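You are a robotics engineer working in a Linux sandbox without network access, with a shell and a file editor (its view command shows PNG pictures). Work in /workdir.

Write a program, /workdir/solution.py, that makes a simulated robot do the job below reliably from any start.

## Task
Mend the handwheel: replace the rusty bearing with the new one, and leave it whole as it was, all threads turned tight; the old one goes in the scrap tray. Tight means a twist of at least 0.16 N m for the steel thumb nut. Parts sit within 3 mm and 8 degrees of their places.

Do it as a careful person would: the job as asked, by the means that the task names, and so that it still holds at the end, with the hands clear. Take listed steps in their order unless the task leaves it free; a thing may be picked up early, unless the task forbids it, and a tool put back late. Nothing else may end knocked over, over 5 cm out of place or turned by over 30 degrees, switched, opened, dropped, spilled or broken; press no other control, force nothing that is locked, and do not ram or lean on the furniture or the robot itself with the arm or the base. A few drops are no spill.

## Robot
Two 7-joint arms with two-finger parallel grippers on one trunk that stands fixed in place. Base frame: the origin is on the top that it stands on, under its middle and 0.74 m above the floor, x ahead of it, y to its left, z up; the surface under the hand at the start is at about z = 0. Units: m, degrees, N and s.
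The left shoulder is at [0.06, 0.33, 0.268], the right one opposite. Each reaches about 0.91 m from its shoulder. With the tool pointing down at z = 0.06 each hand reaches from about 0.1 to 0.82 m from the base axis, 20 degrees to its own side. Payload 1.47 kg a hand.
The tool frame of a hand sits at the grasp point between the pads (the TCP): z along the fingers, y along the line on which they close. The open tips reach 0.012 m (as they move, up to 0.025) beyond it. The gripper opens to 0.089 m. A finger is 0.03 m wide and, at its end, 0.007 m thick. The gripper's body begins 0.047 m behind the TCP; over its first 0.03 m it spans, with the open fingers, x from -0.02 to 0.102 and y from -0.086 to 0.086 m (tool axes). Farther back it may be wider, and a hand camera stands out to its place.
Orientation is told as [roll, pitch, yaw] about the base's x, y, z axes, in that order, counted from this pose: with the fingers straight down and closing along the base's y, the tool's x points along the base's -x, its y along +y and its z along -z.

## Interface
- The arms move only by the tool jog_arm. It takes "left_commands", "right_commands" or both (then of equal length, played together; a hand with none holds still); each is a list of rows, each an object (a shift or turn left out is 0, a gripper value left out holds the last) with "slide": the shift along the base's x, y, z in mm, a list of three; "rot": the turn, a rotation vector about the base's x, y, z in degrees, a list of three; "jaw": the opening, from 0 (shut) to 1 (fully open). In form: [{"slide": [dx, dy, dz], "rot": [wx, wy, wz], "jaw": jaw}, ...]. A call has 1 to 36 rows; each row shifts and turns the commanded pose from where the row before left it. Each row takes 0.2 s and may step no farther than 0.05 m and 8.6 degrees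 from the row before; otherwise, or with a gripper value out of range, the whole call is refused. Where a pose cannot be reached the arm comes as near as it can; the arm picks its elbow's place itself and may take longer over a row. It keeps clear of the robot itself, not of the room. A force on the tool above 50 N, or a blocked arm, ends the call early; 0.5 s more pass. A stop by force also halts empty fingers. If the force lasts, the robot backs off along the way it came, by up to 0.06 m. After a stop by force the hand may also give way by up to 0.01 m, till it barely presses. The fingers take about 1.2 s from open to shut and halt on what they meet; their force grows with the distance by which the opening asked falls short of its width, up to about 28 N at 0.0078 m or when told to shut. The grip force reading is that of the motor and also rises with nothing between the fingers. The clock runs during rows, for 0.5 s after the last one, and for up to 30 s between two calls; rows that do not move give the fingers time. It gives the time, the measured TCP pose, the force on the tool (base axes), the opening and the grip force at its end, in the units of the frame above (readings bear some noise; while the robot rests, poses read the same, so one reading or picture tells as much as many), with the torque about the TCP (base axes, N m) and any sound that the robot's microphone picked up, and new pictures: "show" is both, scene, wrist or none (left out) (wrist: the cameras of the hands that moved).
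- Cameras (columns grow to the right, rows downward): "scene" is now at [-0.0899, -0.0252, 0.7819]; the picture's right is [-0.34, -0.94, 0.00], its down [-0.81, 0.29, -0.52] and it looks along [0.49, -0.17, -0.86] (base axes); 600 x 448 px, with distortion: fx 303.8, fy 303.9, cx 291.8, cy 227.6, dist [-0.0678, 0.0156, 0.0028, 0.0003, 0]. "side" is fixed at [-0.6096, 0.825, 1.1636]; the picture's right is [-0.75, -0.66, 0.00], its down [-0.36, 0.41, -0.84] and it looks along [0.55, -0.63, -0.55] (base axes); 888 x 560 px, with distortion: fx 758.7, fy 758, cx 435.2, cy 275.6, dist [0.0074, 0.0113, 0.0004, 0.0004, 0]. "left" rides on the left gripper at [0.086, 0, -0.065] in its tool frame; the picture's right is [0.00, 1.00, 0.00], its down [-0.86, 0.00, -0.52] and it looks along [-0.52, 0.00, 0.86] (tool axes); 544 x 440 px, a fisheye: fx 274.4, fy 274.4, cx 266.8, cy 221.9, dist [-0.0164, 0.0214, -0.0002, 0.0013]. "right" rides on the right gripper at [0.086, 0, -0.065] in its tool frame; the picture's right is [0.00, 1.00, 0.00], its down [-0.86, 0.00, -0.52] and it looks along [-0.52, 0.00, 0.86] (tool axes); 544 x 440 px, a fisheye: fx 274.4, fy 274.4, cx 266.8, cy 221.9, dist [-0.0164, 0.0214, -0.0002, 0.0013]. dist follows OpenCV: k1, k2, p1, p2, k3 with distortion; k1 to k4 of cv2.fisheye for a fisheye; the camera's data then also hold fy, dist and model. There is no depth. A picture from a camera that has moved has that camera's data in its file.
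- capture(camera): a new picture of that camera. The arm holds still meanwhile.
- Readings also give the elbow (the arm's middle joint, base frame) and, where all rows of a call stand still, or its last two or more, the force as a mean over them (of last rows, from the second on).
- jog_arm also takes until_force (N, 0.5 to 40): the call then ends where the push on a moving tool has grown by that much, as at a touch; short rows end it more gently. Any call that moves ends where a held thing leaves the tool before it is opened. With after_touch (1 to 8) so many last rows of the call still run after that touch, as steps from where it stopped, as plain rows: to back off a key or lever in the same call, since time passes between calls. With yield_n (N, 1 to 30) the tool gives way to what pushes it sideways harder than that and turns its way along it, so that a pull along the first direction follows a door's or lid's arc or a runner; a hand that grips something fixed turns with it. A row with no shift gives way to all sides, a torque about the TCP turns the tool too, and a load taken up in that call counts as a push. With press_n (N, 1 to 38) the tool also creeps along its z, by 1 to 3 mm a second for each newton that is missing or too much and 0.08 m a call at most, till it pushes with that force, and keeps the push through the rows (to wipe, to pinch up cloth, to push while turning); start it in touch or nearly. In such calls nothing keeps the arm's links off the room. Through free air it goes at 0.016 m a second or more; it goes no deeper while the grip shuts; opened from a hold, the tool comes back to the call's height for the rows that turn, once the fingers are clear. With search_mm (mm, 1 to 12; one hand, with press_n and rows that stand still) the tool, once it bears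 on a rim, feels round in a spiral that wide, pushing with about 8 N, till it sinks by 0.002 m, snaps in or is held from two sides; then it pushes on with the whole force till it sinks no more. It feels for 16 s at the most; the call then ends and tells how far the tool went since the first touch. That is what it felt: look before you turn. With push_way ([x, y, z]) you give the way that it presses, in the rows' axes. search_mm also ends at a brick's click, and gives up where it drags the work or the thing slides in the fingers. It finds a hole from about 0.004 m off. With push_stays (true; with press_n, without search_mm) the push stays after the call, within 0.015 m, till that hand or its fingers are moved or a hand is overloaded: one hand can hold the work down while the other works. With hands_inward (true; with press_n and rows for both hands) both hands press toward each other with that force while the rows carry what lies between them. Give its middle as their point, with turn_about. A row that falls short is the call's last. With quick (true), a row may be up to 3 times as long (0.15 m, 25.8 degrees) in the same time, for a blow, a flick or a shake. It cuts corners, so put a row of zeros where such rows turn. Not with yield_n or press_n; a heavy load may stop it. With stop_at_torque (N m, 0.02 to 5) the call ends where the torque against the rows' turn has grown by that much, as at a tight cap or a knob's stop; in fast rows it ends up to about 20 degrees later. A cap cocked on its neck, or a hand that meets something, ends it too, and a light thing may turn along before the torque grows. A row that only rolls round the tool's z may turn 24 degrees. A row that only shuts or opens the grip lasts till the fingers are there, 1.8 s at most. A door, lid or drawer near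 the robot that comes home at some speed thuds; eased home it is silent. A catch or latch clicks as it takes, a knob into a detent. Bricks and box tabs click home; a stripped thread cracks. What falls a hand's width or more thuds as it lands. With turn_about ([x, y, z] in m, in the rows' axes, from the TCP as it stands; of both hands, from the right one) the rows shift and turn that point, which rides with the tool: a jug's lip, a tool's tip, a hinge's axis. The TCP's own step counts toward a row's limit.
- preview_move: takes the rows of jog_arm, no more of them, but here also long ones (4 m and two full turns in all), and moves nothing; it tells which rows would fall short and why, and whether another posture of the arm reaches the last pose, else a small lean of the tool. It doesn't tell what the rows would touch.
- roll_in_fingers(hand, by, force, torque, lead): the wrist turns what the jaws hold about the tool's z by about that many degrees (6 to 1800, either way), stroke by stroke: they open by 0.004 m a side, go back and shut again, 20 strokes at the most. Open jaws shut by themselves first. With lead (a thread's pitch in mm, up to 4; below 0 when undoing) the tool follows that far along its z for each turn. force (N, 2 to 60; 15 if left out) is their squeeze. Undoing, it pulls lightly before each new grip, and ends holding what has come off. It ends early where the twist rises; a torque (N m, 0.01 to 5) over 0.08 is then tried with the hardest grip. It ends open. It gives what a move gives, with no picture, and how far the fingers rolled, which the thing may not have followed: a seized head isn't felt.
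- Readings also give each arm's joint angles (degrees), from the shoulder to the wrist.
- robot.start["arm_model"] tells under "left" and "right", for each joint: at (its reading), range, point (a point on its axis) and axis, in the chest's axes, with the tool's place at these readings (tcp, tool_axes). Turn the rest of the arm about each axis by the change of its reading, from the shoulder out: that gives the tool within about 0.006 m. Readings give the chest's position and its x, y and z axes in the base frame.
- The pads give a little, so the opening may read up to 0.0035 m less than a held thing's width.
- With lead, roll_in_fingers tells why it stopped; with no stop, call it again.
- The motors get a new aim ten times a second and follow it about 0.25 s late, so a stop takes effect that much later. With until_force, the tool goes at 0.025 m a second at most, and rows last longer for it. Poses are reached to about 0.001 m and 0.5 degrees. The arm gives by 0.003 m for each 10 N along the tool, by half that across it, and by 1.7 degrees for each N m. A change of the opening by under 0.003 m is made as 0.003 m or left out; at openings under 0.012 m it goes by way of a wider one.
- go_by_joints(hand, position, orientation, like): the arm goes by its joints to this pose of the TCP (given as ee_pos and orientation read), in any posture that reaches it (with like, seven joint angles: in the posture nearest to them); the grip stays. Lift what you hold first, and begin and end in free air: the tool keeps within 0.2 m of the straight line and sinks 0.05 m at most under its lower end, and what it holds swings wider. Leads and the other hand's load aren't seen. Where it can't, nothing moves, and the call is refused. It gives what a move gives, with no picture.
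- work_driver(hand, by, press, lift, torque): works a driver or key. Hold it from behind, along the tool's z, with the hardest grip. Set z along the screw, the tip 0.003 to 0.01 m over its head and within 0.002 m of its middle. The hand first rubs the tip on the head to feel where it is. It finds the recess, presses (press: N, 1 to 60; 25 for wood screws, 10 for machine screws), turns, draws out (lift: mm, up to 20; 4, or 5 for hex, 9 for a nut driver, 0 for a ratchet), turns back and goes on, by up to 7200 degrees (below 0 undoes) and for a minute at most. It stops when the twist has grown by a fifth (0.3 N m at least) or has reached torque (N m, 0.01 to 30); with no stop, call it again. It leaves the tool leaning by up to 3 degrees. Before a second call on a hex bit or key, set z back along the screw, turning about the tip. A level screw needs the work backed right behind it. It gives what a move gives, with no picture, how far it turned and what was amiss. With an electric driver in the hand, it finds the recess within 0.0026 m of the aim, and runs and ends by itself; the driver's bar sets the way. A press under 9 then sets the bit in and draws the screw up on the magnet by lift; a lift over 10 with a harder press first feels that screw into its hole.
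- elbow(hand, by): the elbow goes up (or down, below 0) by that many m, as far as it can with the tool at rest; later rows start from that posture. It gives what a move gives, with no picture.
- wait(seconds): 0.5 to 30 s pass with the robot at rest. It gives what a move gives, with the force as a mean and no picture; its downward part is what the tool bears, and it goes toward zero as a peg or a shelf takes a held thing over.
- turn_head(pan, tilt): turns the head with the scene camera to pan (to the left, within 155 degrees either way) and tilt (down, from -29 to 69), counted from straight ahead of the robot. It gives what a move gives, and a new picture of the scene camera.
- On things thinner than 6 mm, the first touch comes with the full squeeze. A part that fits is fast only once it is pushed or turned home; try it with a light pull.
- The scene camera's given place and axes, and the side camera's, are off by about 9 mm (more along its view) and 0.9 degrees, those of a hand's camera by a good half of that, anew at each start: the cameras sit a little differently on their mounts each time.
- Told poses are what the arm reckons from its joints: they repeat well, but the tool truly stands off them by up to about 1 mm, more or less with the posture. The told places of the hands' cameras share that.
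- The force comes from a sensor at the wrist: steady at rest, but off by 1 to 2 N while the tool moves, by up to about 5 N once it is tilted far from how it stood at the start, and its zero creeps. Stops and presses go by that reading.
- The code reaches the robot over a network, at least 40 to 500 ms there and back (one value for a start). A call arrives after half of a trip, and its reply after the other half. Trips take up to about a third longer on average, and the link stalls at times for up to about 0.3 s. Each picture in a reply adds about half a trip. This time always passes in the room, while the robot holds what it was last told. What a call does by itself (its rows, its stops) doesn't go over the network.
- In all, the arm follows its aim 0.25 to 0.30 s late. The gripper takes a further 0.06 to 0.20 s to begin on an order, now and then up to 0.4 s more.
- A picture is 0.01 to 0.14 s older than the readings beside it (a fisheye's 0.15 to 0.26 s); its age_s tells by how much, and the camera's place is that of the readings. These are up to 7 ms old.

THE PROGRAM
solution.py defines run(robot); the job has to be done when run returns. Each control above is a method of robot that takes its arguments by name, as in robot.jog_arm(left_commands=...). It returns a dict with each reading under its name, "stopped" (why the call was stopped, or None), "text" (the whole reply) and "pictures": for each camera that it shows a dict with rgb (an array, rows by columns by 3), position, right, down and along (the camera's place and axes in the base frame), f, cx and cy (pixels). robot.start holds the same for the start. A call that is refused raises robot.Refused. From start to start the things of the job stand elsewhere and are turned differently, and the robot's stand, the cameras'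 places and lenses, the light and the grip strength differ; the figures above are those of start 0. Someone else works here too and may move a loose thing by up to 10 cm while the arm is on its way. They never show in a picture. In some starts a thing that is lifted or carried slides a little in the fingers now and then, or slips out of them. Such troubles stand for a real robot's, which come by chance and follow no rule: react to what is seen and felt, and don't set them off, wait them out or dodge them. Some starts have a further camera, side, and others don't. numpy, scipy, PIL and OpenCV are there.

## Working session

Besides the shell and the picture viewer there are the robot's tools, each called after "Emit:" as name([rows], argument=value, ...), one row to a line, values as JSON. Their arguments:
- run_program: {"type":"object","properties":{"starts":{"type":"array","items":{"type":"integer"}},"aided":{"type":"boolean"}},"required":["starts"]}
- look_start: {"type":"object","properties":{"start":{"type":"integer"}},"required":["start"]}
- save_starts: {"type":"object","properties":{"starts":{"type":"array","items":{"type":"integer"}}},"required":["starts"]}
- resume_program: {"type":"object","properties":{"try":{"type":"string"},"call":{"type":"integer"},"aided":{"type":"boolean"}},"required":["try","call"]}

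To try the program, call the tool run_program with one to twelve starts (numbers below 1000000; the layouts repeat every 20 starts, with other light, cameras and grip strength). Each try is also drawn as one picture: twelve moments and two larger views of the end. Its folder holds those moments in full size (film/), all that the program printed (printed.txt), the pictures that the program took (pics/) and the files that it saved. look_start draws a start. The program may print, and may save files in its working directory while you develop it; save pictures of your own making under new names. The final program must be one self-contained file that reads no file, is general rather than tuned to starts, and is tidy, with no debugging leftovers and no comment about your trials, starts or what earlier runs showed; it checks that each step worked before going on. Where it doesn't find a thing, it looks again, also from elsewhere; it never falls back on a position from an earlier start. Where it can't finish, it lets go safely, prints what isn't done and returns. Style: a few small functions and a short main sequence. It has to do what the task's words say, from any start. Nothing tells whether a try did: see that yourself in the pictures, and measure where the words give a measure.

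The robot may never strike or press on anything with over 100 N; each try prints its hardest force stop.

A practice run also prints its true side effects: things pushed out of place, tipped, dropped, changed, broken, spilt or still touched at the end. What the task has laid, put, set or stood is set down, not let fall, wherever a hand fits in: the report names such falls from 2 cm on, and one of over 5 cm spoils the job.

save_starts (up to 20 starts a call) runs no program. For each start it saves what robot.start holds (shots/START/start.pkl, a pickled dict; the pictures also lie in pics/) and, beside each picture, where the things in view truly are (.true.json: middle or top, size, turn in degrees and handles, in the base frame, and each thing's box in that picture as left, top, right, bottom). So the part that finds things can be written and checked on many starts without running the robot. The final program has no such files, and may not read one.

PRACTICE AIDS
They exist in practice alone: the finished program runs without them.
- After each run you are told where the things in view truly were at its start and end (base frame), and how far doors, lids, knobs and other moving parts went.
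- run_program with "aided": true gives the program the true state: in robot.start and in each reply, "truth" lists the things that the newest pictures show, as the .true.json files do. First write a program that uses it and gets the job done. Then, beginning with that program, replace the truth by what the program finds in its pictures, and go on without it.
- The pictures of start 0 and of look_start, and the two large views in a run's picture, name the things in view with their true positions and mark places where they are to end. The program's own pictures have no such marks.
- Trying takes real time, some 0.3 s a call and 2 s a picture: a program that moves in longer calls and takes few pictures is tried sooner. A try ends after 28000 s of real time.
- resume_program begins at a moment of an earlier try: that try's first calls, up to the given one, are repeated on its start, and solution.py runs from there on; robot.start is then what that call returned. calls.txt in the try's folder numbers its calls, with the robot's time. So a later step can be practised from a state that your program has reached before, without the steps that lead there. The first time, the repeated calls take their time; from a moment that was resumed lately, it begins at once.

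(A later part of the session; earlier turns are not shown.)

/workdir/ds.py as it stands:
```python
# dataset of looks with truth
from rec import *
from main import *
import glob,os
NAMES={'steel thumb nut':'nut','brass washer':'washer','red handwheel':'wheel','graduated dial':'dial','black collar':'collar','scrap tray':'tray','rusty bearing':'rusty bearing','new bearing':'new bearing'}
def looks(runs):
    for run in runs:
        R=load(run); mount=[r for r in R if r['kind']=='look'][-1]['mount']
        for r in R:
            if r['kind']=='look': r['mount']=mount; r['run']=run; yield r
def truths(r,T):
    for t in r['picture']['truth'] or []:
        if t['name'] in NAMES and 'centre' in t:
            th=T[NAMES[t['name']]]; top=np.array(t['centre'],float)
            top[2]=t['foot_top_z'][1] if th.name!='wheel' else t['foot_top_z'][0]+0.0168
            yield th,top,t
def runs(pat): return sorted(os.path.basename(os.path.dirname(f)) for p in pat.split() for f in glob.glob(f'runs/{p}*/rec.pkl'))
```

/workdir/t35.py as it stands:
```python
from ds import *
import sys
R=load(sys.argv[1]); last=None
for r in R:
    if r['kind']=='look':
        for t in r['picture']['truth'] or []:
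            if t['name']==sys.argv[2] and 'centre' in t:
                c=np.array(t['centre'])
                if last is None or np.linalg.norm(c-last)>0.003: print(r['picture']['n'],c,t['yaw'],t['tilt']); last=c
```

Emit:
run_program(starts=[97,98,99,102,103,104,105,106,107,108,109,110], aided=true)

```text
start 97: the program ran to its end; ended at 612 s after 366 calls; force stops 0; side effects: none; picture: runs/046_start97/film.png
truly, at the start (base frame, m): new bearing middle [0.338, -0.041, 0.007], turned 91.0 degrees; graduated dial middle [0.282, 0.07, 0.086], turned -90.0 degrees; red handwheel middle [0.282, 0.07, 0.13], turned -90.0 degrees; brass washer middle [0.282, 0.07, 0.125], turned -90.0 degrees; steel thumb nut middle [0.282, 0.07, 0.136], turned -90.0 degrees; rusty bearing middle [0.282, 0.07, 0.057], turned -90.0 degrees; scrap tray top [0.452, -0.12, 0.004], turned 90.0 degrees; scrap tray middle [0.452, -0.12, 0.012], turned -90.0 degrees; handwheel leaflet middle [0.586, 0.186, 0.133], turned -104.0 degrees
truly, at the end (base frame, m): new bearing middle [0.282, 0.07, 0.057], turned -98.0 degrees; graduated dial middle [0.282, 0.07, 0.086], turned -92.0 degrees; red handwheel middle [0.282, 0.07, 0.13], turned -90.0 degrees; brass washer middle [0.283, 0.07, 0.125], turned -89.0 degrees; steel thumb nut middle [0.282, 0.07, 0.136], turned -47.0 degrees; rusty bearing middle [0.452, -0.121, 0.011], turned 45.0 degrees; scrap tray top [0.452, -0.12, 0.004], turned 90.0 degrees; handwheel leaflet middle [0.586, 0.186, 0.133], turned -104.0 degrees; scrap tray middle [0.452, -0.12, 0.012], turned -90.0 degrees

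start 98: the program ran to its end; ended at 619 s after 367 calls; force stops 0; side effects: none; picture: runs/046_start98/film.png
truly, at the start (base frame, m): new bearing middle [0.324, -0.06, 0.007], turned 106.0 degrees; black collar middle [0.232, -0.13, 0.07], turned -90.0 degrees; graduated dial middle [0.232, -0.13, 0.086], turned -90.0 degrees; red handwheel middle [0.232, -0.13, 0.13], turned -90.0 degrees; brass washer middle [0.232, -0.13, 0.125], turned -90.0 degrees; steel thumb nut middle [0.232, -0.13, 0.136], turned -90.0 degrees; rusty bearing middle [0.232, -0.13, 0.057], turned -90.0 degrees; scrap tray top [0.31, -0.261, 0.004], turned -78.0 degrees; handwheel leaflet middle [0.533, -0.059, 0.133], turned -88.0 degrees; scrap tray middle [0.31, -0.261, 0.012], turned 102.0 degrees
truly, at the end (base frame, m): new bearing middle [0.232, -0.13, 0.057], turned 77.0 degrees; black collar middle [0.232, -0.13, 0.07], turned -135.0 degrees; graduated dial middle [0.232, -0.13, 0.086], turned -89.0 degrees; red handwheel middle [0.232, -0.13, 0.13], turned -90.0 degrees; brass washer middle [0.233, -0.13, 0.125], turned -106.0 degrees; steel thumb nut middle [0.232, -0.13, 0.136], turned -58.0 degrees; rusty bearing middle [0.311, -0.263, 0.011], turned -87.0 degrees; scrap tray top [0.31, -0.261, 0.004], turned -78.0 degrees; scrap tray middle [0.31, -0.261, 0.012], turned 102.0 degrees; handwheel leaflet middle [0.533, -0.059, 0.133], turned -88.0 degrees

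start 99: the program ran to its end; ended at 751 s after 371 calls; force stops 0; side effects: none; picture: runs/046_start99/film.png
truly, at the start (base frame, m): new bearing middle [0.283, -0.035, 0.007], turned 108.0 degrees; black collar middle [0.282, 0.07, 0.07], turned -90.0 degrees; graduated dial middle [0.282, 0.07, 0.086], turned -90.0 degrees; red handwheel middle [0.282, 0.07, 0.13], turned -90.0 degrees; brass washer middle [0.282, 0.07, 0.125], turned -90.0 degrees; steel thumb nut middle [0.282, 0.07, 0.136], turned -90.0 degrees; rusty bearing middle [0.282, 0.07, 0.057], turned -90.0 degrees; scrap tray top [0.452, -0.12, 0.004], turned 90.0 degrees; handwheel leaflet middle [0.515, 0.183, 0.133], turned -100.0 degrees; scrap tray middle [0.452, -0.12, 0.012], turned -90.0 degrees
truly, at the end (base frame, m): new bearing middle [0.282, 0.07, 0.057], turned 72.0 degrees; black collar middle [0.282, 0.07, 0.07], turned -89.0 degrees; graduated dial middle [0.282, 0.07, 0.086], turned -90.0 degrees; red handwheel middle [0.282, 0.07, 0.13], turned -90.0 degrees; brass washer middle [0.283, 0.07, 0.125], turned -136.0 degrees; steel thumb nut middle [0.282, 0.07, 0.136], turned -63.0 degrees; rusty bearing middle [0.453, -0.12, 0.011], turned -124.0 degrees; scrap tray top [0.452, -0.12, 0.004], turned 90.0 degrees; handwheel leaflet middle [0.515, 0.183, 0.133], turned -100.0 degrees; scrap tray middle [0.452, -0.12, 0.012], turned -90.0 degrees

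start 102: the program ran to its end; ended at 601 s after 379 calls; force stops 0; side effects: none; picture: runs/046_start102/film.png
truly, at the start (base frame, m): new bearing middle [0.364, -0.016, 0.007], turned 108.0 degrees; graduated dial middle [0.282, 0.07, 0.086], turned -90.0 degrees; red handwheel middle [0.282, 0.07, 0.13], turned -90.0 degrees; brass washer middle [0.282, 0.07, 0.125], turned -90.0 degrees; steel thumb nut middle [0.282, 0.07, 0.136], turned -90.0 degrees; rusty bearing middle [0.282, 0.07, 0.057], turned -90.0 degrees; scrap tray top [0.452, -0.12, 0.004], turned 90.0 degrees; handwheel leaflet middle [0.548, 0.182, 0.133], turned -89.0 degrees; scrap tray middle [0.452, -0.12, 0.012], turned -90.0 degrees
truly, at the end (base frame, m): new bearing middle [0.282, 0.07, 0.057], turned 147.0 degrees; graduated dial middle [0.282, 0.07, 0.086], turned -91.0 degrees; red handwheel middle [0.282, 0.07, 0.13], turned -90.0 degrees; brass washer middle [0.283, 0.07, 0.125], turned -89.0 degrees; steel thumb nut middle [0.282, 0.07, 0.136], turned -41.0 degrees; rusty bearing middle [0.451, -0.12, 0.011], turned 60.0 degrees; scrap tray top [0.452, -0.12, 0.004], turned 90.0 degrees; handwheel leaflet middle [0.548, 0.182, 0.133], turned -89.0 degrees; scrap tray middle [0.452, -0.12, 0.012], turned -90.0 degrees

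start 103: the program ran to its end; ended at 720 s after 373 calls; force stops 0; side effects: none; picture: runs/046_start103/film.png
truly, at the start (base frame, m): new bearing middle [0.267, 0.02, 0.007], turned -111.0 degrees; graduated dial middle [0.232, 0.12, 0.086], turned -90.0 degrees; red handwheel middle [0.232, 0.12, 0.13], turned -90.0 degrees; brass washer middle [0.232, 0.12, 0.125], turned -90.0 degrees; steel thumb nut middle [0.232, 0.12, 0.136], turned -90.0 degrees; rusty bearing middle [0.232, 0.12, 0.057], turned -90.0 degrees; scrap tray top [0.171, -0.125, 0.004], turned -2.0 degrees; handwheel leaflet middle [0.473, 0.061, 0.133], turned -95.0 degrees
truly, at the end (base frame, m): new bearing middle [0.232, 0.12, 0.057], turned 59.0 degrees; graduated dial middle [0.232, 0.12, 0.086], turned -96.0 degrees; red handwheel middle [0.232, 0.12, 0.13], turned -89.0 degrees; brass washer middle [0.233, 0.12, 0.125], turned -88.0 degrees; steel thumb nut middle [0.232, 0.12, 0.136], turned -44.0 degrees; rusty bearing middle [0.171, -0.126, 0.011], turned -40.0 degrees; scrap tray top [0.171, -0.125, 0.004], turned -2.0 degrees; handwheel leaflet middle [0.473, 0.061, 0.133], turned -95.0 degrees; scrap tray middle [0.171, -0.125, 0.012], turned 178.0 degrees

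start 104: the program ran to its end; ended at 619 s after 369 calls; force stops 0; side effects: none; picture: runs/046_start104/film.png
truly, at the start (base frame, m): new bearing middle [0.092, -0.037, 0.007], turned -113.0 degrees; graduated dial middle [0.232, 0.12, 0.086], turned -90.0 degrees; red handwheel middle [0.232, 0.12, 0.13], turned -90.0 degrees; brass washer middle [0.232, 0.12, 0.125], turned -90.0 degrees; steel thumb nut middle [0.232, 0.12, 0.136], turned -90.0 degrees; rusty bearing middle [0.232, 0.12, 0.057], turned -90.0 degrees; scrap tray top [0.257, -0.097, 0.004], turned 34.0 degrees; handwheel leaflet middle [0.482, 0.126, 0.133], turned -85.0 degrees; scrap tray middle [0.257, -0.097, 0.012], turned -146.0 degrees
truly, at the end (base frame, m): new bearing middle [0.232, 0.12, 0.057], turned -79.0 degrees; graduated dial middle [0.232, 0.12, 0.086], turned -91.0 degrees; red handwheel middle [0.232, 0.12, 0.13], turned -89.0 degrees; brass washer middle [0.232, 0.12, 0.125], turned -89.0 degrees; steel thumb nut middle [0.232, 0.12, 0.136], turned -56.0 degrees; rusty bearing middle [0.258, -0.096, 0.011], turned 31.0 degrees; scrap tray top [0.257, -0.097, 0.004], turned 34.0 degrees; handwheel leaflet middle [0.482, 0.126, 0.133], turned -85.0 degrees; scrap tray middle [0.257, -0.097, 0.012], turned -146.0 degrees

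start 105: the program ran to its end; ended at 689 s after 371 calls; force stops 0; side effects: none; picture: runs/046_start105/film.png
truly, at the start (base frame, m): new bearing middle [0.297, -0.096, 0.007], turned 38.0 degrees; graduated dial middle [0.232, -0.03, 0.086], turned -90.0 degrees; red handwheel middle [0.232, -0.03, 0.13], turned -90.0 degrees; brass washer middle [0.232, -0.03, 0.125], turned -90.0 degrees; steel thumb nut middle [0.232, -0.03, 0.136], turned -90.0 degrees; rusty bearing middle [0.232, -0.03, 0.057], turned -90.0 degrees; scrap tray top [0.402, -0.22, 0.004], turned 90.0 degrees; handwheel leaflet middle [0.573, -0.137, 0.133], turned -91.0 degrees; scrap tray middle [0.402, -0.22, 0.012], turned -90.0 degrees
truly, at the end (base frame, m): new bearing middle [0.232, -0.03, 0.057], turned 79.0 degrees; graduated dial middle [0.232, -0.03, 0.086], turned -92.0 degrees; red handwheel middle [0.232, -0.03, 0.13], turned -90.0 degrees; brass washer middle [0.233, -0.03, 0.125], turned -89.0 degrees; steel thumb nut middle [0.232, -0.03, 0.136], turned -56.0 degrees; rusty bearing middle [0.402, -0.22, 0.011], turned 67.0 degrees; scrap tray top [0.402, -0.22, 0.004], turned 90.0 degrees; scrap tray middle [0.402, -0.22, 0.012], turned -90.0 degrees; handwheel leaflet middle [0.573, -0.137, 0.133], turned -91.0 degrees

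start 106: the program ran to its end; ended at 743 s after 367 calls; force stops 0; side effects: none; picture: runs/046_start106/film.png
truly, at the start (base frame, m): new bearing middle [0.238, -0.01, 0.007], turned -114.0 degrees; graduated dial middle [0.282, 0.07, 0.086], turned -90.0 degrees; red handwheel middle [0.282, 0.07, 0.13], turned -90.0 degrees; brass washer middle [0.282, 0.07, 0.125], turned -90.0 degrees; steel thumb nut middle [0.282, 0.07, 0.136], turned -90.0 degrees; rusty bearing middle [0.282, 0.07, 0.057], turned -90.0 degrees; scrap tray top [0.452, -0.12, 0.004], turned 90.0 degrees; handwheel leaflet middle [0.623, 0.062, 0.133], turned -88.0 degrees; scrap tray middle [0.452, -0.12, 0.012], turned -90.0 degrees
truly, at the end (base frame, m): new bearing middle [0.282, 0.07, 0.057], turned -116.0 degrees; graduated dial middle [0.282, 0.07, 0.086], turned -91.0 degrees; red handwheel middle [0.282, 0.07, 0.13], turned -89.0 degrees; brass washer middle [0.283, 0.07, 0.125], turned -82.0 degrees; steel thumb nut middle [0.282, 0.07, 0.136], turned -46.0 degrees; rusty bearing middle [0.452, -0.12, 0.011], turned 75.0 degrees; scrap tray top [0.452, -0.12, 0.004], turned 90.0 degrees; scrap tray middle [0.452, -0.12, 0.012], turned -90.0 degrees; handwheel leaflet middle [0.623, 0.062, 0.133], turned -88.0 degrees

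start 107: the program ran to its end; ended at 754 s after 447 calls; force stops 0; side effects: none; picture: runs/046_start107/film.png
truly, at the start (base frame, m): new bearing middle [0.218, -0.161, 0.007], turned -73.0 degrees; graduated dial middle [0.232, 0.12, 0.086], turned -90.0 degrees; red handwheel middle [0.232, 0.12, 0.13], turned -90.0 degrees; brass washer middle [0.232, 0.12, 0.125], turned -90.0 degrees; steel thumb nut middle [0.232, 0.12, 0.136], turned -90.0 degrees; rusty bearing middle [0.232, 0.12, 0.057], turned -90.0 degrees; scrap tray top [0.402, -0.07, 0.004], turned 90.0 degrees; handwheel leaflet middle [0.524, 0.229, 0.133], turned -102.0 degrees; scrap tray middle [0.402, -0.07, 0.012], turned -90.0 degrees
truly, at the end (base frame, m): new bearing middle [0.232, 0.12, 0.057], turned -51.0 degrees; graduated dial middle [0.232, 0.12, 0.086], turned -90.0 degrees; red handwheel middle [0.232, 0.12, 0.13], turned -90.0 degrees; brass washer middle [0.233, 0.12, 0.125], turned -89.0 degrees; steel thumb nut middle [0.232, 0.12, 0.136], turned 52.0 degrees; rusty bearing middle [0.403, -0.071, 0.011], turned 62.0 degrees; scrap tray top [0.402, -0.07, 0.004], turned 90.0 degrees; handwheel leaflet middle [0.524, 0.229, 0.133], turned -102.0 degrees; scrap tray middle [0.402, -0.07, 0.012], turned -90.0 degrees
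Trying again: the nut slipped out of the fingers.
Trying again: the nut slipped out of the fingers.
Trying again: the nut slipped out of the fingers.

start 108: the program ran to its end; ended at 631 s after 376 calls; force stops 0; side effects: none; picture: runs/046_start108/film.png
truly, at the start (base frame, m): new bearing middle [0.357, -0.009, 0.007], turned 178.0 degrees; graduated dial middle [0.282, 0.07, 0.086], turned -90.0 degrees; red handwheel middle [0.282, 0.07, 0.13], turned -90.0 degrees; brass washer middle [0.282, 0.07, 0.125], turned -90.0 degrees; steel thumb nut middle [0.282, 0.07, 0.136], turned -90.0 degrees; rusty bearing middle [0.282, 0.07, 0.057], turned -90.0 degrees; scrap tray top [0.452, -0.12, 0.004], turned 90.0 degrees; scrap tray middle [0.452, -0.12, 0.012], turned -90.0 degrees; handwheel leaflet middle [0.538, 0.188, 0.133], turned -90.0 degrees
truly, at the end (base frame, m): new bearing middle [0.282, 0.07, 0.057], turned -6.0 degrees; graduated dial middle [0.282, 0.07, 0.086], turned -91.0 degrees; red handwheel middle [0.282, 0.07, 0.13], turned -90.0 degrees; brass washer middle [0.283, 0.07, 0.125], turned -89.0 degrees; steel thumb nut middle [0.282, 0.07, 0.136], turned -45.0 degrees; rusty bearing middle [0.453, -0.12, 0.011], turned 60.0 degrees; scrap tray top [0.452, -0.12, 0.004], turned 90.0 degrees; handwheel leaflet middle [0.538, 0.188, 0.133], turned -90.0 degrees; scrap tray middle [0.452, -0.12, 0.012], turned -90.0 degrees

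start 109: the program ran to its end; ended at 798 s after 389 calls; force stops 0; side effects: none; picture: runs/046_start109/film.png
truly, at the start (base frame, m): new bearing middle [0.227, -0.042, 0.007], turned 33.0 degrees; graduated dial middle [0.282, 0.07, 0.086], turned -90.0 degrees; red handwheel middle [0.282, 0.07, 0.13], turned -90.0 degrees; brass washer middle [0.282, 0.07, 0.125], turned -90.0 degrees; steel thumb nut middle [0.282, 0.07, 0.136], turned -90.0 degrees; rusty bearing middle [0.282, 0.07, 0.057], turned -90.0 degrees; scrap tray top [0.353, -0.079, 0.004], turned -118.0 degrees; scrap tray middle [0.353, -0.079, 0.012], turned 62.0 degrees; handwheel leaflet middle [0.567, -0.003, 0.133], turned -87.0 degrees
truly, at the end (base frame, m): new bearing middle [0.282, 0.07, 0.057], turned 50.0 degrees; graduated dial middle [0.282, 0.07, 0.086], turned -91.0 degrees; red handwheel middle [0.282, 0.07, 0.13], turned -90.0 degrees; brass washer middle [0.283, 0.07, 0.125], turned -82.0 degrees; steel thumb nut middle [0.282, 0.07, 0.136], turned -46.0 degrees; rusty bearing middle [0.352, -0.078, 0.011], turned -140.0 degrees; scrap tray top [0.353, -0.079, 0.004], turned -118.0 degrees; scrap tray middle [0.353, -0.079, 0.012], turned 62.0 degrees; handwheel leaflet middle [0.567, -0.003, 0.133], turned -87.0 degrees
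Trying again: the dial slipped out of the fingers.

start 110: the program ran to its end; ended at 665 s after 377 calls; force stops 0; side effects: none; picture: runs/046_start110/film.png
truly, at the start (base frame, m): new bearing middle [0.372, 0.028, 0.007], turned -74.0 degrees; graduated dial middle [0.282, 0.07, 0.086], turned -90.0 degrees; red handwheel middle [0.282, 0.07, 0.13], turned -90.0 degrees; brass washer middle [0.282, 0.07, 0.125], turned -90.0 degrees; steel thumb nut middle [0.282, 0.07, 0.136], turned -90.0 degrees; rusty bearing middle [0.282, 0.07, 0.057], turned -90.0 degrees; scrap tray top [0.452, -0.12, 0.004], turned 90.0 degrees; scrap tray middle [0.452, -0.12, 0.012], turned -90.0 degrees; handwheel leaflet middle [0.639, 0.143, 0.133], turned -89.0 degrees
truly, at the end (base frame, m): new bearing middle [0.282, 0.07, 0.057], turned -49.0 degrees; graduated dial middle [0.282, 0.07, 0.086], turned -88.0 degrees; red handwheel middle [0.282, 0.07, 0.13], turned -91.0 degrees; brass washer middle [0.283, 0.07, 0.125], turned -89.0 degrees; steel thumb nut middle [0.282, 0.07, 0.136], turned -45.0 degrees; rusty bearing middle [0.454, -0.121, 0.011], turned 45.0 degrees; scrap tray top [0.452, -0.12, 0.004], turned 90.0 degrees; scrap tray middle [0.452, -0.12, 0.012], turned -90.0 degrees; handwheel leaflet middle [0.639, 0.143, 0.133], turned -89.0 degrees
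```

```bash
cd /workdir && grep -h "NUMERALS\|GRIP dial" runs/046_start103/log.txt | cut -c1-200; python3 t35.py 046_start103 'graduated dial' | tail -8; grep -A14 "== mount dial" runs/046_start103/log.txt | grep "#" | grep -v GRIP| cut -c1-170; echo; grep -v "^  #" runs/046_start107/log.txt | grep -i -A3 "nut" | cut -c1-200 | tail -50; grep -B12 "== inspect" runs/046_start107/log.txt | cut -c1-150; grep -B6 "== inspect" runs/046_start108/log.txt | cut -c1-150
```

```text
 NUMERALS 0.0 -> 17.5 TRUE [0.232, 0.12, 0.086] yaw -90.0 tilt 1 z [0.076, 0.097]
 GRIP dial #135 point [-0.4 -0.   4.9] fit [-0.4 -0.   4.5] 0.0  lean 0.2 -> 0.2 m0.77 top [0.2317 0.1206 0.0964] TRUE [0.232, 0.12, 0.086] yaw -90.0 tilt 1 z [0.076, 0.097] OFF [0.7 0.2 0. ]
 NUMERALS 67.5 -> 67.4 TRUE [0.141, 0.031, 0.195] yaw -40.0 tilt 1 z [0.185, 0.205]
 GRIP dial #142 point [-0.4 -0.   4.5] fit [-0.4 -0.   4.2] 0.0  lean 0.2 -> 0.2 m0.95 top [0.1401 0.0307 0.2056] TRUE [0.141, 0.031, 0.195] yaw -40.0 tilt 1 z [0.185, 0.205] OFF [ 0.9 -0.3  0.3]
 NUMERALS 17.4 -> 17.6 TRUE [0.232, 0.12, 0.195] yaw -90.0 tilt 0 z [0.185, 0.205]
 GRIP dial #247 point [ 0.1 -0.   5.2] fit [0.1 0.  4. ] 0.0  lean 0.0 -> 0.0 m0.76 top [0.232  0.1205 0.206 ] TRUE [0.232, 0.12, 0.195] yaw -90.0 tilt 0 z [0.185, 0.205] OFF [ 0.3  0.3 -0.2]
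 NUMERALS 17.6 -> 18.4 TRUE [0.232, 0.12, 0.159] yaw -90.0 tilt 0 z [0.149, 0.169]
 GRIP dial #249 point [0.1 0.  4. ] fit [ 0.1 -0.   4.4] 0.0  lean 0.0 -> 0.0 m0.77 top [0.2309 0.1207 0.1699] TRUE [0.232, 0.12, 0.159] yaw -90.0 tilt 0 z [0.149, 0.169] OFF [ 1.2 -0.3  1.3]
6 [0.232 0.12  0.086] -90.0 0
142 [0.141 0.031 0.195] -40.0 1
160 [0.142 0.029 0.01 ] -40.0 0
247 [0.232 0.12  0.195] -90.0 0
249 [0.232 0.12  0.159] -90.0 0
262 [0.232 0.12  0.086] -96.0 0
  #246 465s jog8  p[0.232, 0.1205, 0.21] o[0.0, 0.0, 129.3] F[0.2, 0.2, -2.0] M[-0.03, 0.01, 0.01] g0.0572 J[40, -41, 10, 154, 7, 66, -6] 
  #248 467s jog3  p[0.2309, 0.1208, 0.1743] o[0.0, 0.1, 129.3] F[0.1, 0.1, -1.8] M[-0.01, 0.0, 0.01] g0.0572 J[40, -39, 10, 159, 8, 59, -6] 
  #250 469s jog2  p[0.2326, 0.1212, 0.1684] o[0.0, 0.1, 128.3] F[0.0, 0.3, -1.8] M[-0.04, 0.0, 0.01] g0.0572 J[40, -38, 10, 160, 7, 58, -8] 
  #251 472s jog25 until_force=7 p[0.2325, 0.1207, 0.1415] o[0.0, 0.1, 128.4] F[0.1, 0.2, -2.0] M[-0.04, 0.0, 0.01] g0.0572 J[40, -35, 11, 162, 8, 52, -7] stopped in row 1
  #252 474s jog3 press_n=8 p[0.2323, 0.1207, 0.133] o[0.2, 0.1, 128.3] F[-2.6, -2.1, -0.7] M[-0.06, 0.06, 0.01] g0.0572 J[40, -34, 11, 163, 8, 50, -8] 
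  #253 476s jog13 until_force=7 p[0.232, 0.1208, 0.118] o[0.0, 0.1, 128.4] F[0.2, -0.2, -1.8] M[0.03, 0.03, 0.01] g0.0572 J[40, -32, 12, 165, 8, 46, -7] stopped in row 8 
  #254 484s jog3 press_n=8 search_mm=4 p[0.2309, 0.1208, 0.1001] o[-0.3, 0.6, 128.7] F[0.9, 0.0, -2.2] M[-0.01, -0.01, 0.01] g0.0559 J[40, -29, 12, 167, 9, 42, -7] the le
  #255 485s jog2 until_force=7 p[0.2311, 0.1206, 0.1003] o[-0.2, 0.5, 128.7] F[0.2, 0.1, -2.2] M[-0.02, 0.01, 0.01] g0.0559 J[40, -29, 12, 167, 9, 42, -7] stopped in row 
  #256 486s jog1  jaw0.070 p[0.2312, 0.1206, 0.0999] o[-0.2, 0.6, 128.6] F[0.2, 0.2, -0.2] M[-0.03, 0.02, 0.01] g0.0697 J[40, -29, 12, 167, 9, 42, -7] 

 LOCATE nut #91 [0.2125 0.0025 0.0175] -> [0.2112 0.0026 0.0175] 117.6 m0.99 TRUE [0.211, 0.002, 0.009] yaw -117.0 tilt 0 z [0.0, 0.017]
== reach nut 
== reach nut 
 PLAN nut [0.2112 0.0026 0.0175] yaw 85 swing -30 0.4s
 LOCATE nut #98 [0.2112 0.0026 0.0175] -> [0.2109 0.0015 0.0175] 117.6 m1.00 TRUE [0.211, 0.002, 0.009] yaw -117.0 tilt 0 z [0.0, 0.017]
 LOCATE nut #100 [0.2109 0.0015 0.0175] -> [0.211  0.0014 0.0175] 117.6 m1.00 TRUE [0.211, 0.002, 0.009] yaw -117.0 tilt 0 z [0.0, 0.017]
== take_afresh nut 
== lift nut
== park nut
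 PLAN nut [ 0.26   -0.03    0.0175] yaw 119 swing 0 1.8s
 GRIP nut #109 point [-1.5  0.  12.7] fit [-1.7 -0.  12.1] 0.0  lean -19.8 -> -19.8 m0.80 top [ 0.2606 -0.0304  0.1986] TRUE [0.26, -0.03, 0.189] yaw -83.0 tilt 0 z [0.181, 0.198] OFF [-0.4  0.4  0.5]
Trying again: the nut slipped out of the fingers.
== recover nut
== search nut
 LOCATE nut #115 [ 0.26   -0.0275  0.0175] -> [ 0.2598 -0.0286  0.0175] 151.4 m1.00 TRUE [0.26, -0.029, 0.009] yaw -65.0 tilt 0 z [0.0, 0.017]
== reach nut 
 PLAN nut [ 0.2598 -0.0286  0.0175] yaw 119 swing 0 1.6s
 LOCATE nut #121 [ 0.2598 -0.0286  0.0175] -> [ 0.2598 -0.0302  0.0175] 151.4 m1.00 TRUE [0.26, -0.029, 0.009] yaw -65.0 tilt 0 z [0.0, 0.017]
 LOCATE nut #123 [ 0.2598 -0.0302  0.0175] -> [ 0.2593 -0.0293  0.0175] 151.4 m0.98 TRUE [0.26, -0.029, 0.009] yaw -65.0 tilt 0 z [0.0, 0.017]
== lift nut
== park nut
 PLAN nut [ 0.2    -0.05    0.0175] yaw 110 swing 0 1.3s
 GRIP nut #132 point [-0.9  0.  10.9] fit [-0.9 -0.  10.7] 0.0  lean 0.0 -> 0.0 m0.97 top [ 0.1999 -0.0505  0.1994] TRUE [0.2, -0.051, 0.19] yaw -73.0 tilt 0 z [0.181, 0.199] OFF [0.5 0.1 0.5]
== reach washer 
 PLAN washer [0.232  0.1203 0.127 ] yaw 174 swing 45 0.4s
== lift washer
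--
== reach nut 
 PLAN nut [ 0.2014 -0.0499  0.0175] yaw 110 swing 0 0.4s
 LOCATE nut #363 [ 0.2014 -0.0499  0.0175] -> [ 0.2018 -0.05    0.0175] 142.3 m1.00 TRUE [0.202, -0.049, 0.009] yaw -74.0 tilt 0 z [0.0, 0.017]
 LOCATE nut #365 [ 0.2018 -0.05    0.0175] -> [ 0.2011 -0.0499  0.0175] 142.3 m1.00 TRUE [0.202, -0.049, 0.009] yaw -74.0 tilt 0 z [0.0, 0.017]
== lift nut
Trying again: the nut slipped out of the fingers.
== recover nut
== search nut
 LOCATE nut #375 [ 0.21   -0.0525  0.0175] -> [ 0.2097 -0.0505  0.0175] 142.2 m0.99 TRUE [0.209, -0.051, 0.009] yaw -90.0 tilt 0 z [0.0, 0.017]
== reach nut 
 PLAN nut [ 0.2097 -0.0505  0.0175] yaw 111 swing 0 0.4s
 LOCATE nut #381 [ 0.2097 -0.0505  0.0175] -> [ 0.2091 -0.0515  0.0175] 142.2 m1.00 TRUE [0.209, -0.051, 0.009] yaw -90.0 tilt 0 z [0.0, 0.017]
 LOCATE nut #383 [ 0.2091 -0.0515  0.0175] -> [ 0.2087 -0.0512  0.0175] 142.2 m1.00 TRUE [0.209, -0.051, 0.009] yaw -90.0 tilt 0 z [0.0, 0.017]
== lift nut
== start_nut nut
 GRIP nut #391 point [-0.2 -0.  11.2] fit [-0.2  0.  10.3] 0.0  lean 0.0 -> 0.0 m0.95 top [0.2314 0.1203 0.1992] TRUE [0.231, 0.121, 0.19] yaw 39.0 tilt 1 z [0.181, 0.199] OFF [ 0.5 -0.6 -0.4]
 GRIP nut #393 point [-0.2  0.  10.3] fit [-0.2 -0.  10.7] 0.0  lean 0.0 -> 0.0 m0.95 top [0.2327 0.1201 0.1673] TRUE [0.233, 0.121, 0.158] yaw 39.0 tilt 0 z [0.149, 0.167] OFF [ 0.9 -0.3  1. ]
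== tighten nut
== inspect
 PLAN nut [0.232  0.1203 0.145 ] yaw 174 swing 45 0.6s
 ONSPINDLE nut True [0.232  0.1203 0.145 ] 142.2 TRUE [0.233, 0.121, 0.158] yaw 39.0 tilt 0 z [0.149, 0.167]
 ONSPINDLE wheel True [0.232  0.1203 0.1128] 0.3 TRUE [0.232, 0.12, 0.13] yaw -90.0 tilt 0 z [0.096, 0.164]
== finish
  #423 711s jog1  jaw0.000 p[0.2333, 0.1214, 0.1586] o[0.4, -0.4, -120.5] F[1.8, -0.8, -1.3] M[-0.08, -0.08, 0.01] g0.0320 J[38, -37, 12, 161, 9, 56, 
  #424 716s jog16 stop_at_torque=0.08 p[0.2312, 0.1192, 0.1578] o[0.0, -0.1, 19.5] F[-5.2, -5.5, 0.4] M[-0.27, 0.0, 0.02] g0.0317 J[85, -43, -34, 160,
  #425 720s jog12  jaw0.044 p[0.2325, 0.1214, 0.1571] o[0.3, -0.3, -120.7] F[-0.3, 0.6, -1.3] M[-0.09, -0.04, -0.01] g0.0439 J[39, -37, 12, 161, 9, 56
  #426 721s jog1  jaw0.000 p[0.233, 0.1212, 0.1569] o[0.4, -0.3, -120.7] F[1.8, -0.5, -1.2] M[-0.12, -0.08, 0.0] g0.0320 J[39, -37, 12, 161, 9, 55, 10
  #427 726s jog16 stop_at_torque=0.08 p[0.2323, 0.1194, 0.1565] o[0.1, 0.2, 69.4] F[1.3, 2.1, -0.9] M[-0.06, -0.14, -0.12] g0.0320 J[73, -38, -23, 160
  #428 728s jog8  jaw0.044 p[0.232, 0.1192, 0.156] o[0.1, 0.2, -170.7] F[-0.4, 0.4, -1.1] M[-0.06, -0.06, 0.0] g0.0439 J[49, -36, 2, 161, 1, 55, 59] 
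  #429 730s jog1  jaw0.000 p[0.2318, 0.1197, 0.1569] o[-0.1, 0.2, -170.8] F[-1.9, 3.0, 1.3] M[0.05, -0.01, -0.01] g0.0320 J[49, -36, 2, 161, 1, 55, 59
  #430 731s jog2  p[0.2318, 0.1197, 0.1569] o[0.0, 0.2, -174.3] F[-1.2, 3.2, 0.2] M[0.12, 0.01, 0.15] g0.0320 J[50, -36, 1, 161, 1, 55, 56] 
  #431 732s jog2  p[0.2318, 0.1197, 0.1569] o[-0.1, 0.1, -177.9] F[-1.5, 3.9, 0.0] M[-0.13, -0.05, 0.17] g0.0320 J[50, -36, 0, 161, 0, 55, 53] 
  #432 733s jog2  p[0.2318, 0.1198, 0.1569] o[0.0, 0.1, 177.9] F[-0.9, 3.5, 0.1] M[0.14, -0.03, 0.22] g0.0320 J[51, -36, 0, 161, 0, 55, 49] 
  #433 734s jog2  p[0.2319, 0.1199, 0.1568] o[0.0, 0.1, 174.0] F[-1.3, 3.3, 0.0] M[0.11, -0.06, 0.27] g0.0320 J[52, -36, -1, 161, -1, 55, 46] 
  #434 736s jog1  jaw0.044 p[0.232, 0.1189, 0.1568] o[0.0, 0.1, 173.5] F[-0.5, 0.4, -1.1] M[-0.07, -0.07, 0.0] g0.0439 J[52, -36, -1, 161, -1, 55, 45]
== inspect
  #358 609s jog2  p[0.282, 0.0705, 0.1558] o[0.0, 0.1, -172.9] F[-0.8, 2.9, 0.8] M[-0.06, -0.01, 0.19] g0.0317 J[36, -20, 14, 149, 6, 50, 52] 
  #359 610s jog2  p[0.282, 0.0705, 0.1558] o[0.0, 0.1, -176.9] F[-0.3, 3.2, 0.9] M[-0.07, 0.04, 0.25] g0.0317 J[36, -20, 13, 149, 6, 50, 48] 
  #360 611s jog2  p[0.282, 0.0706, 0.1557] o[0.0, 0.1, 179.2] F[-0.4, 2.9, 0.7] M[0.0, 0.02, 0.29] g0.0317 J[37, -20, 13, 149, 6, 50, 44] 
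  #361 612s jog2  p[0.282, 0.0706, 0.1557] o[0.0, 0.0, 175.4] F[-0.9, 2.7, 1.1] M[0.0, 0.0, 0.3] g0.0317 J[37, -20, 12, 149, 5, 50, 41] 
  #362 613s jog2  p[0.282, 0.0706, 0.1557] o[0.0, 0.0, 171.5] F[-0.4, 3.1, 0.7] M[-0.02, 0.04, 0.33] g0.0317 J[38, -20, 12, 149, 5, 50, 37] 
  #363 614s jog1  jaw0.044 p[0.2819, 0.0693, 0.1558] o[0.0, 0.0, 171.0] F[0.6, 0.1, -0.2] M[-0.01, 0.09, 0.04] g0.0439 J[38, -20, 12, 149, 5, 50, 37] 
== inspect
```

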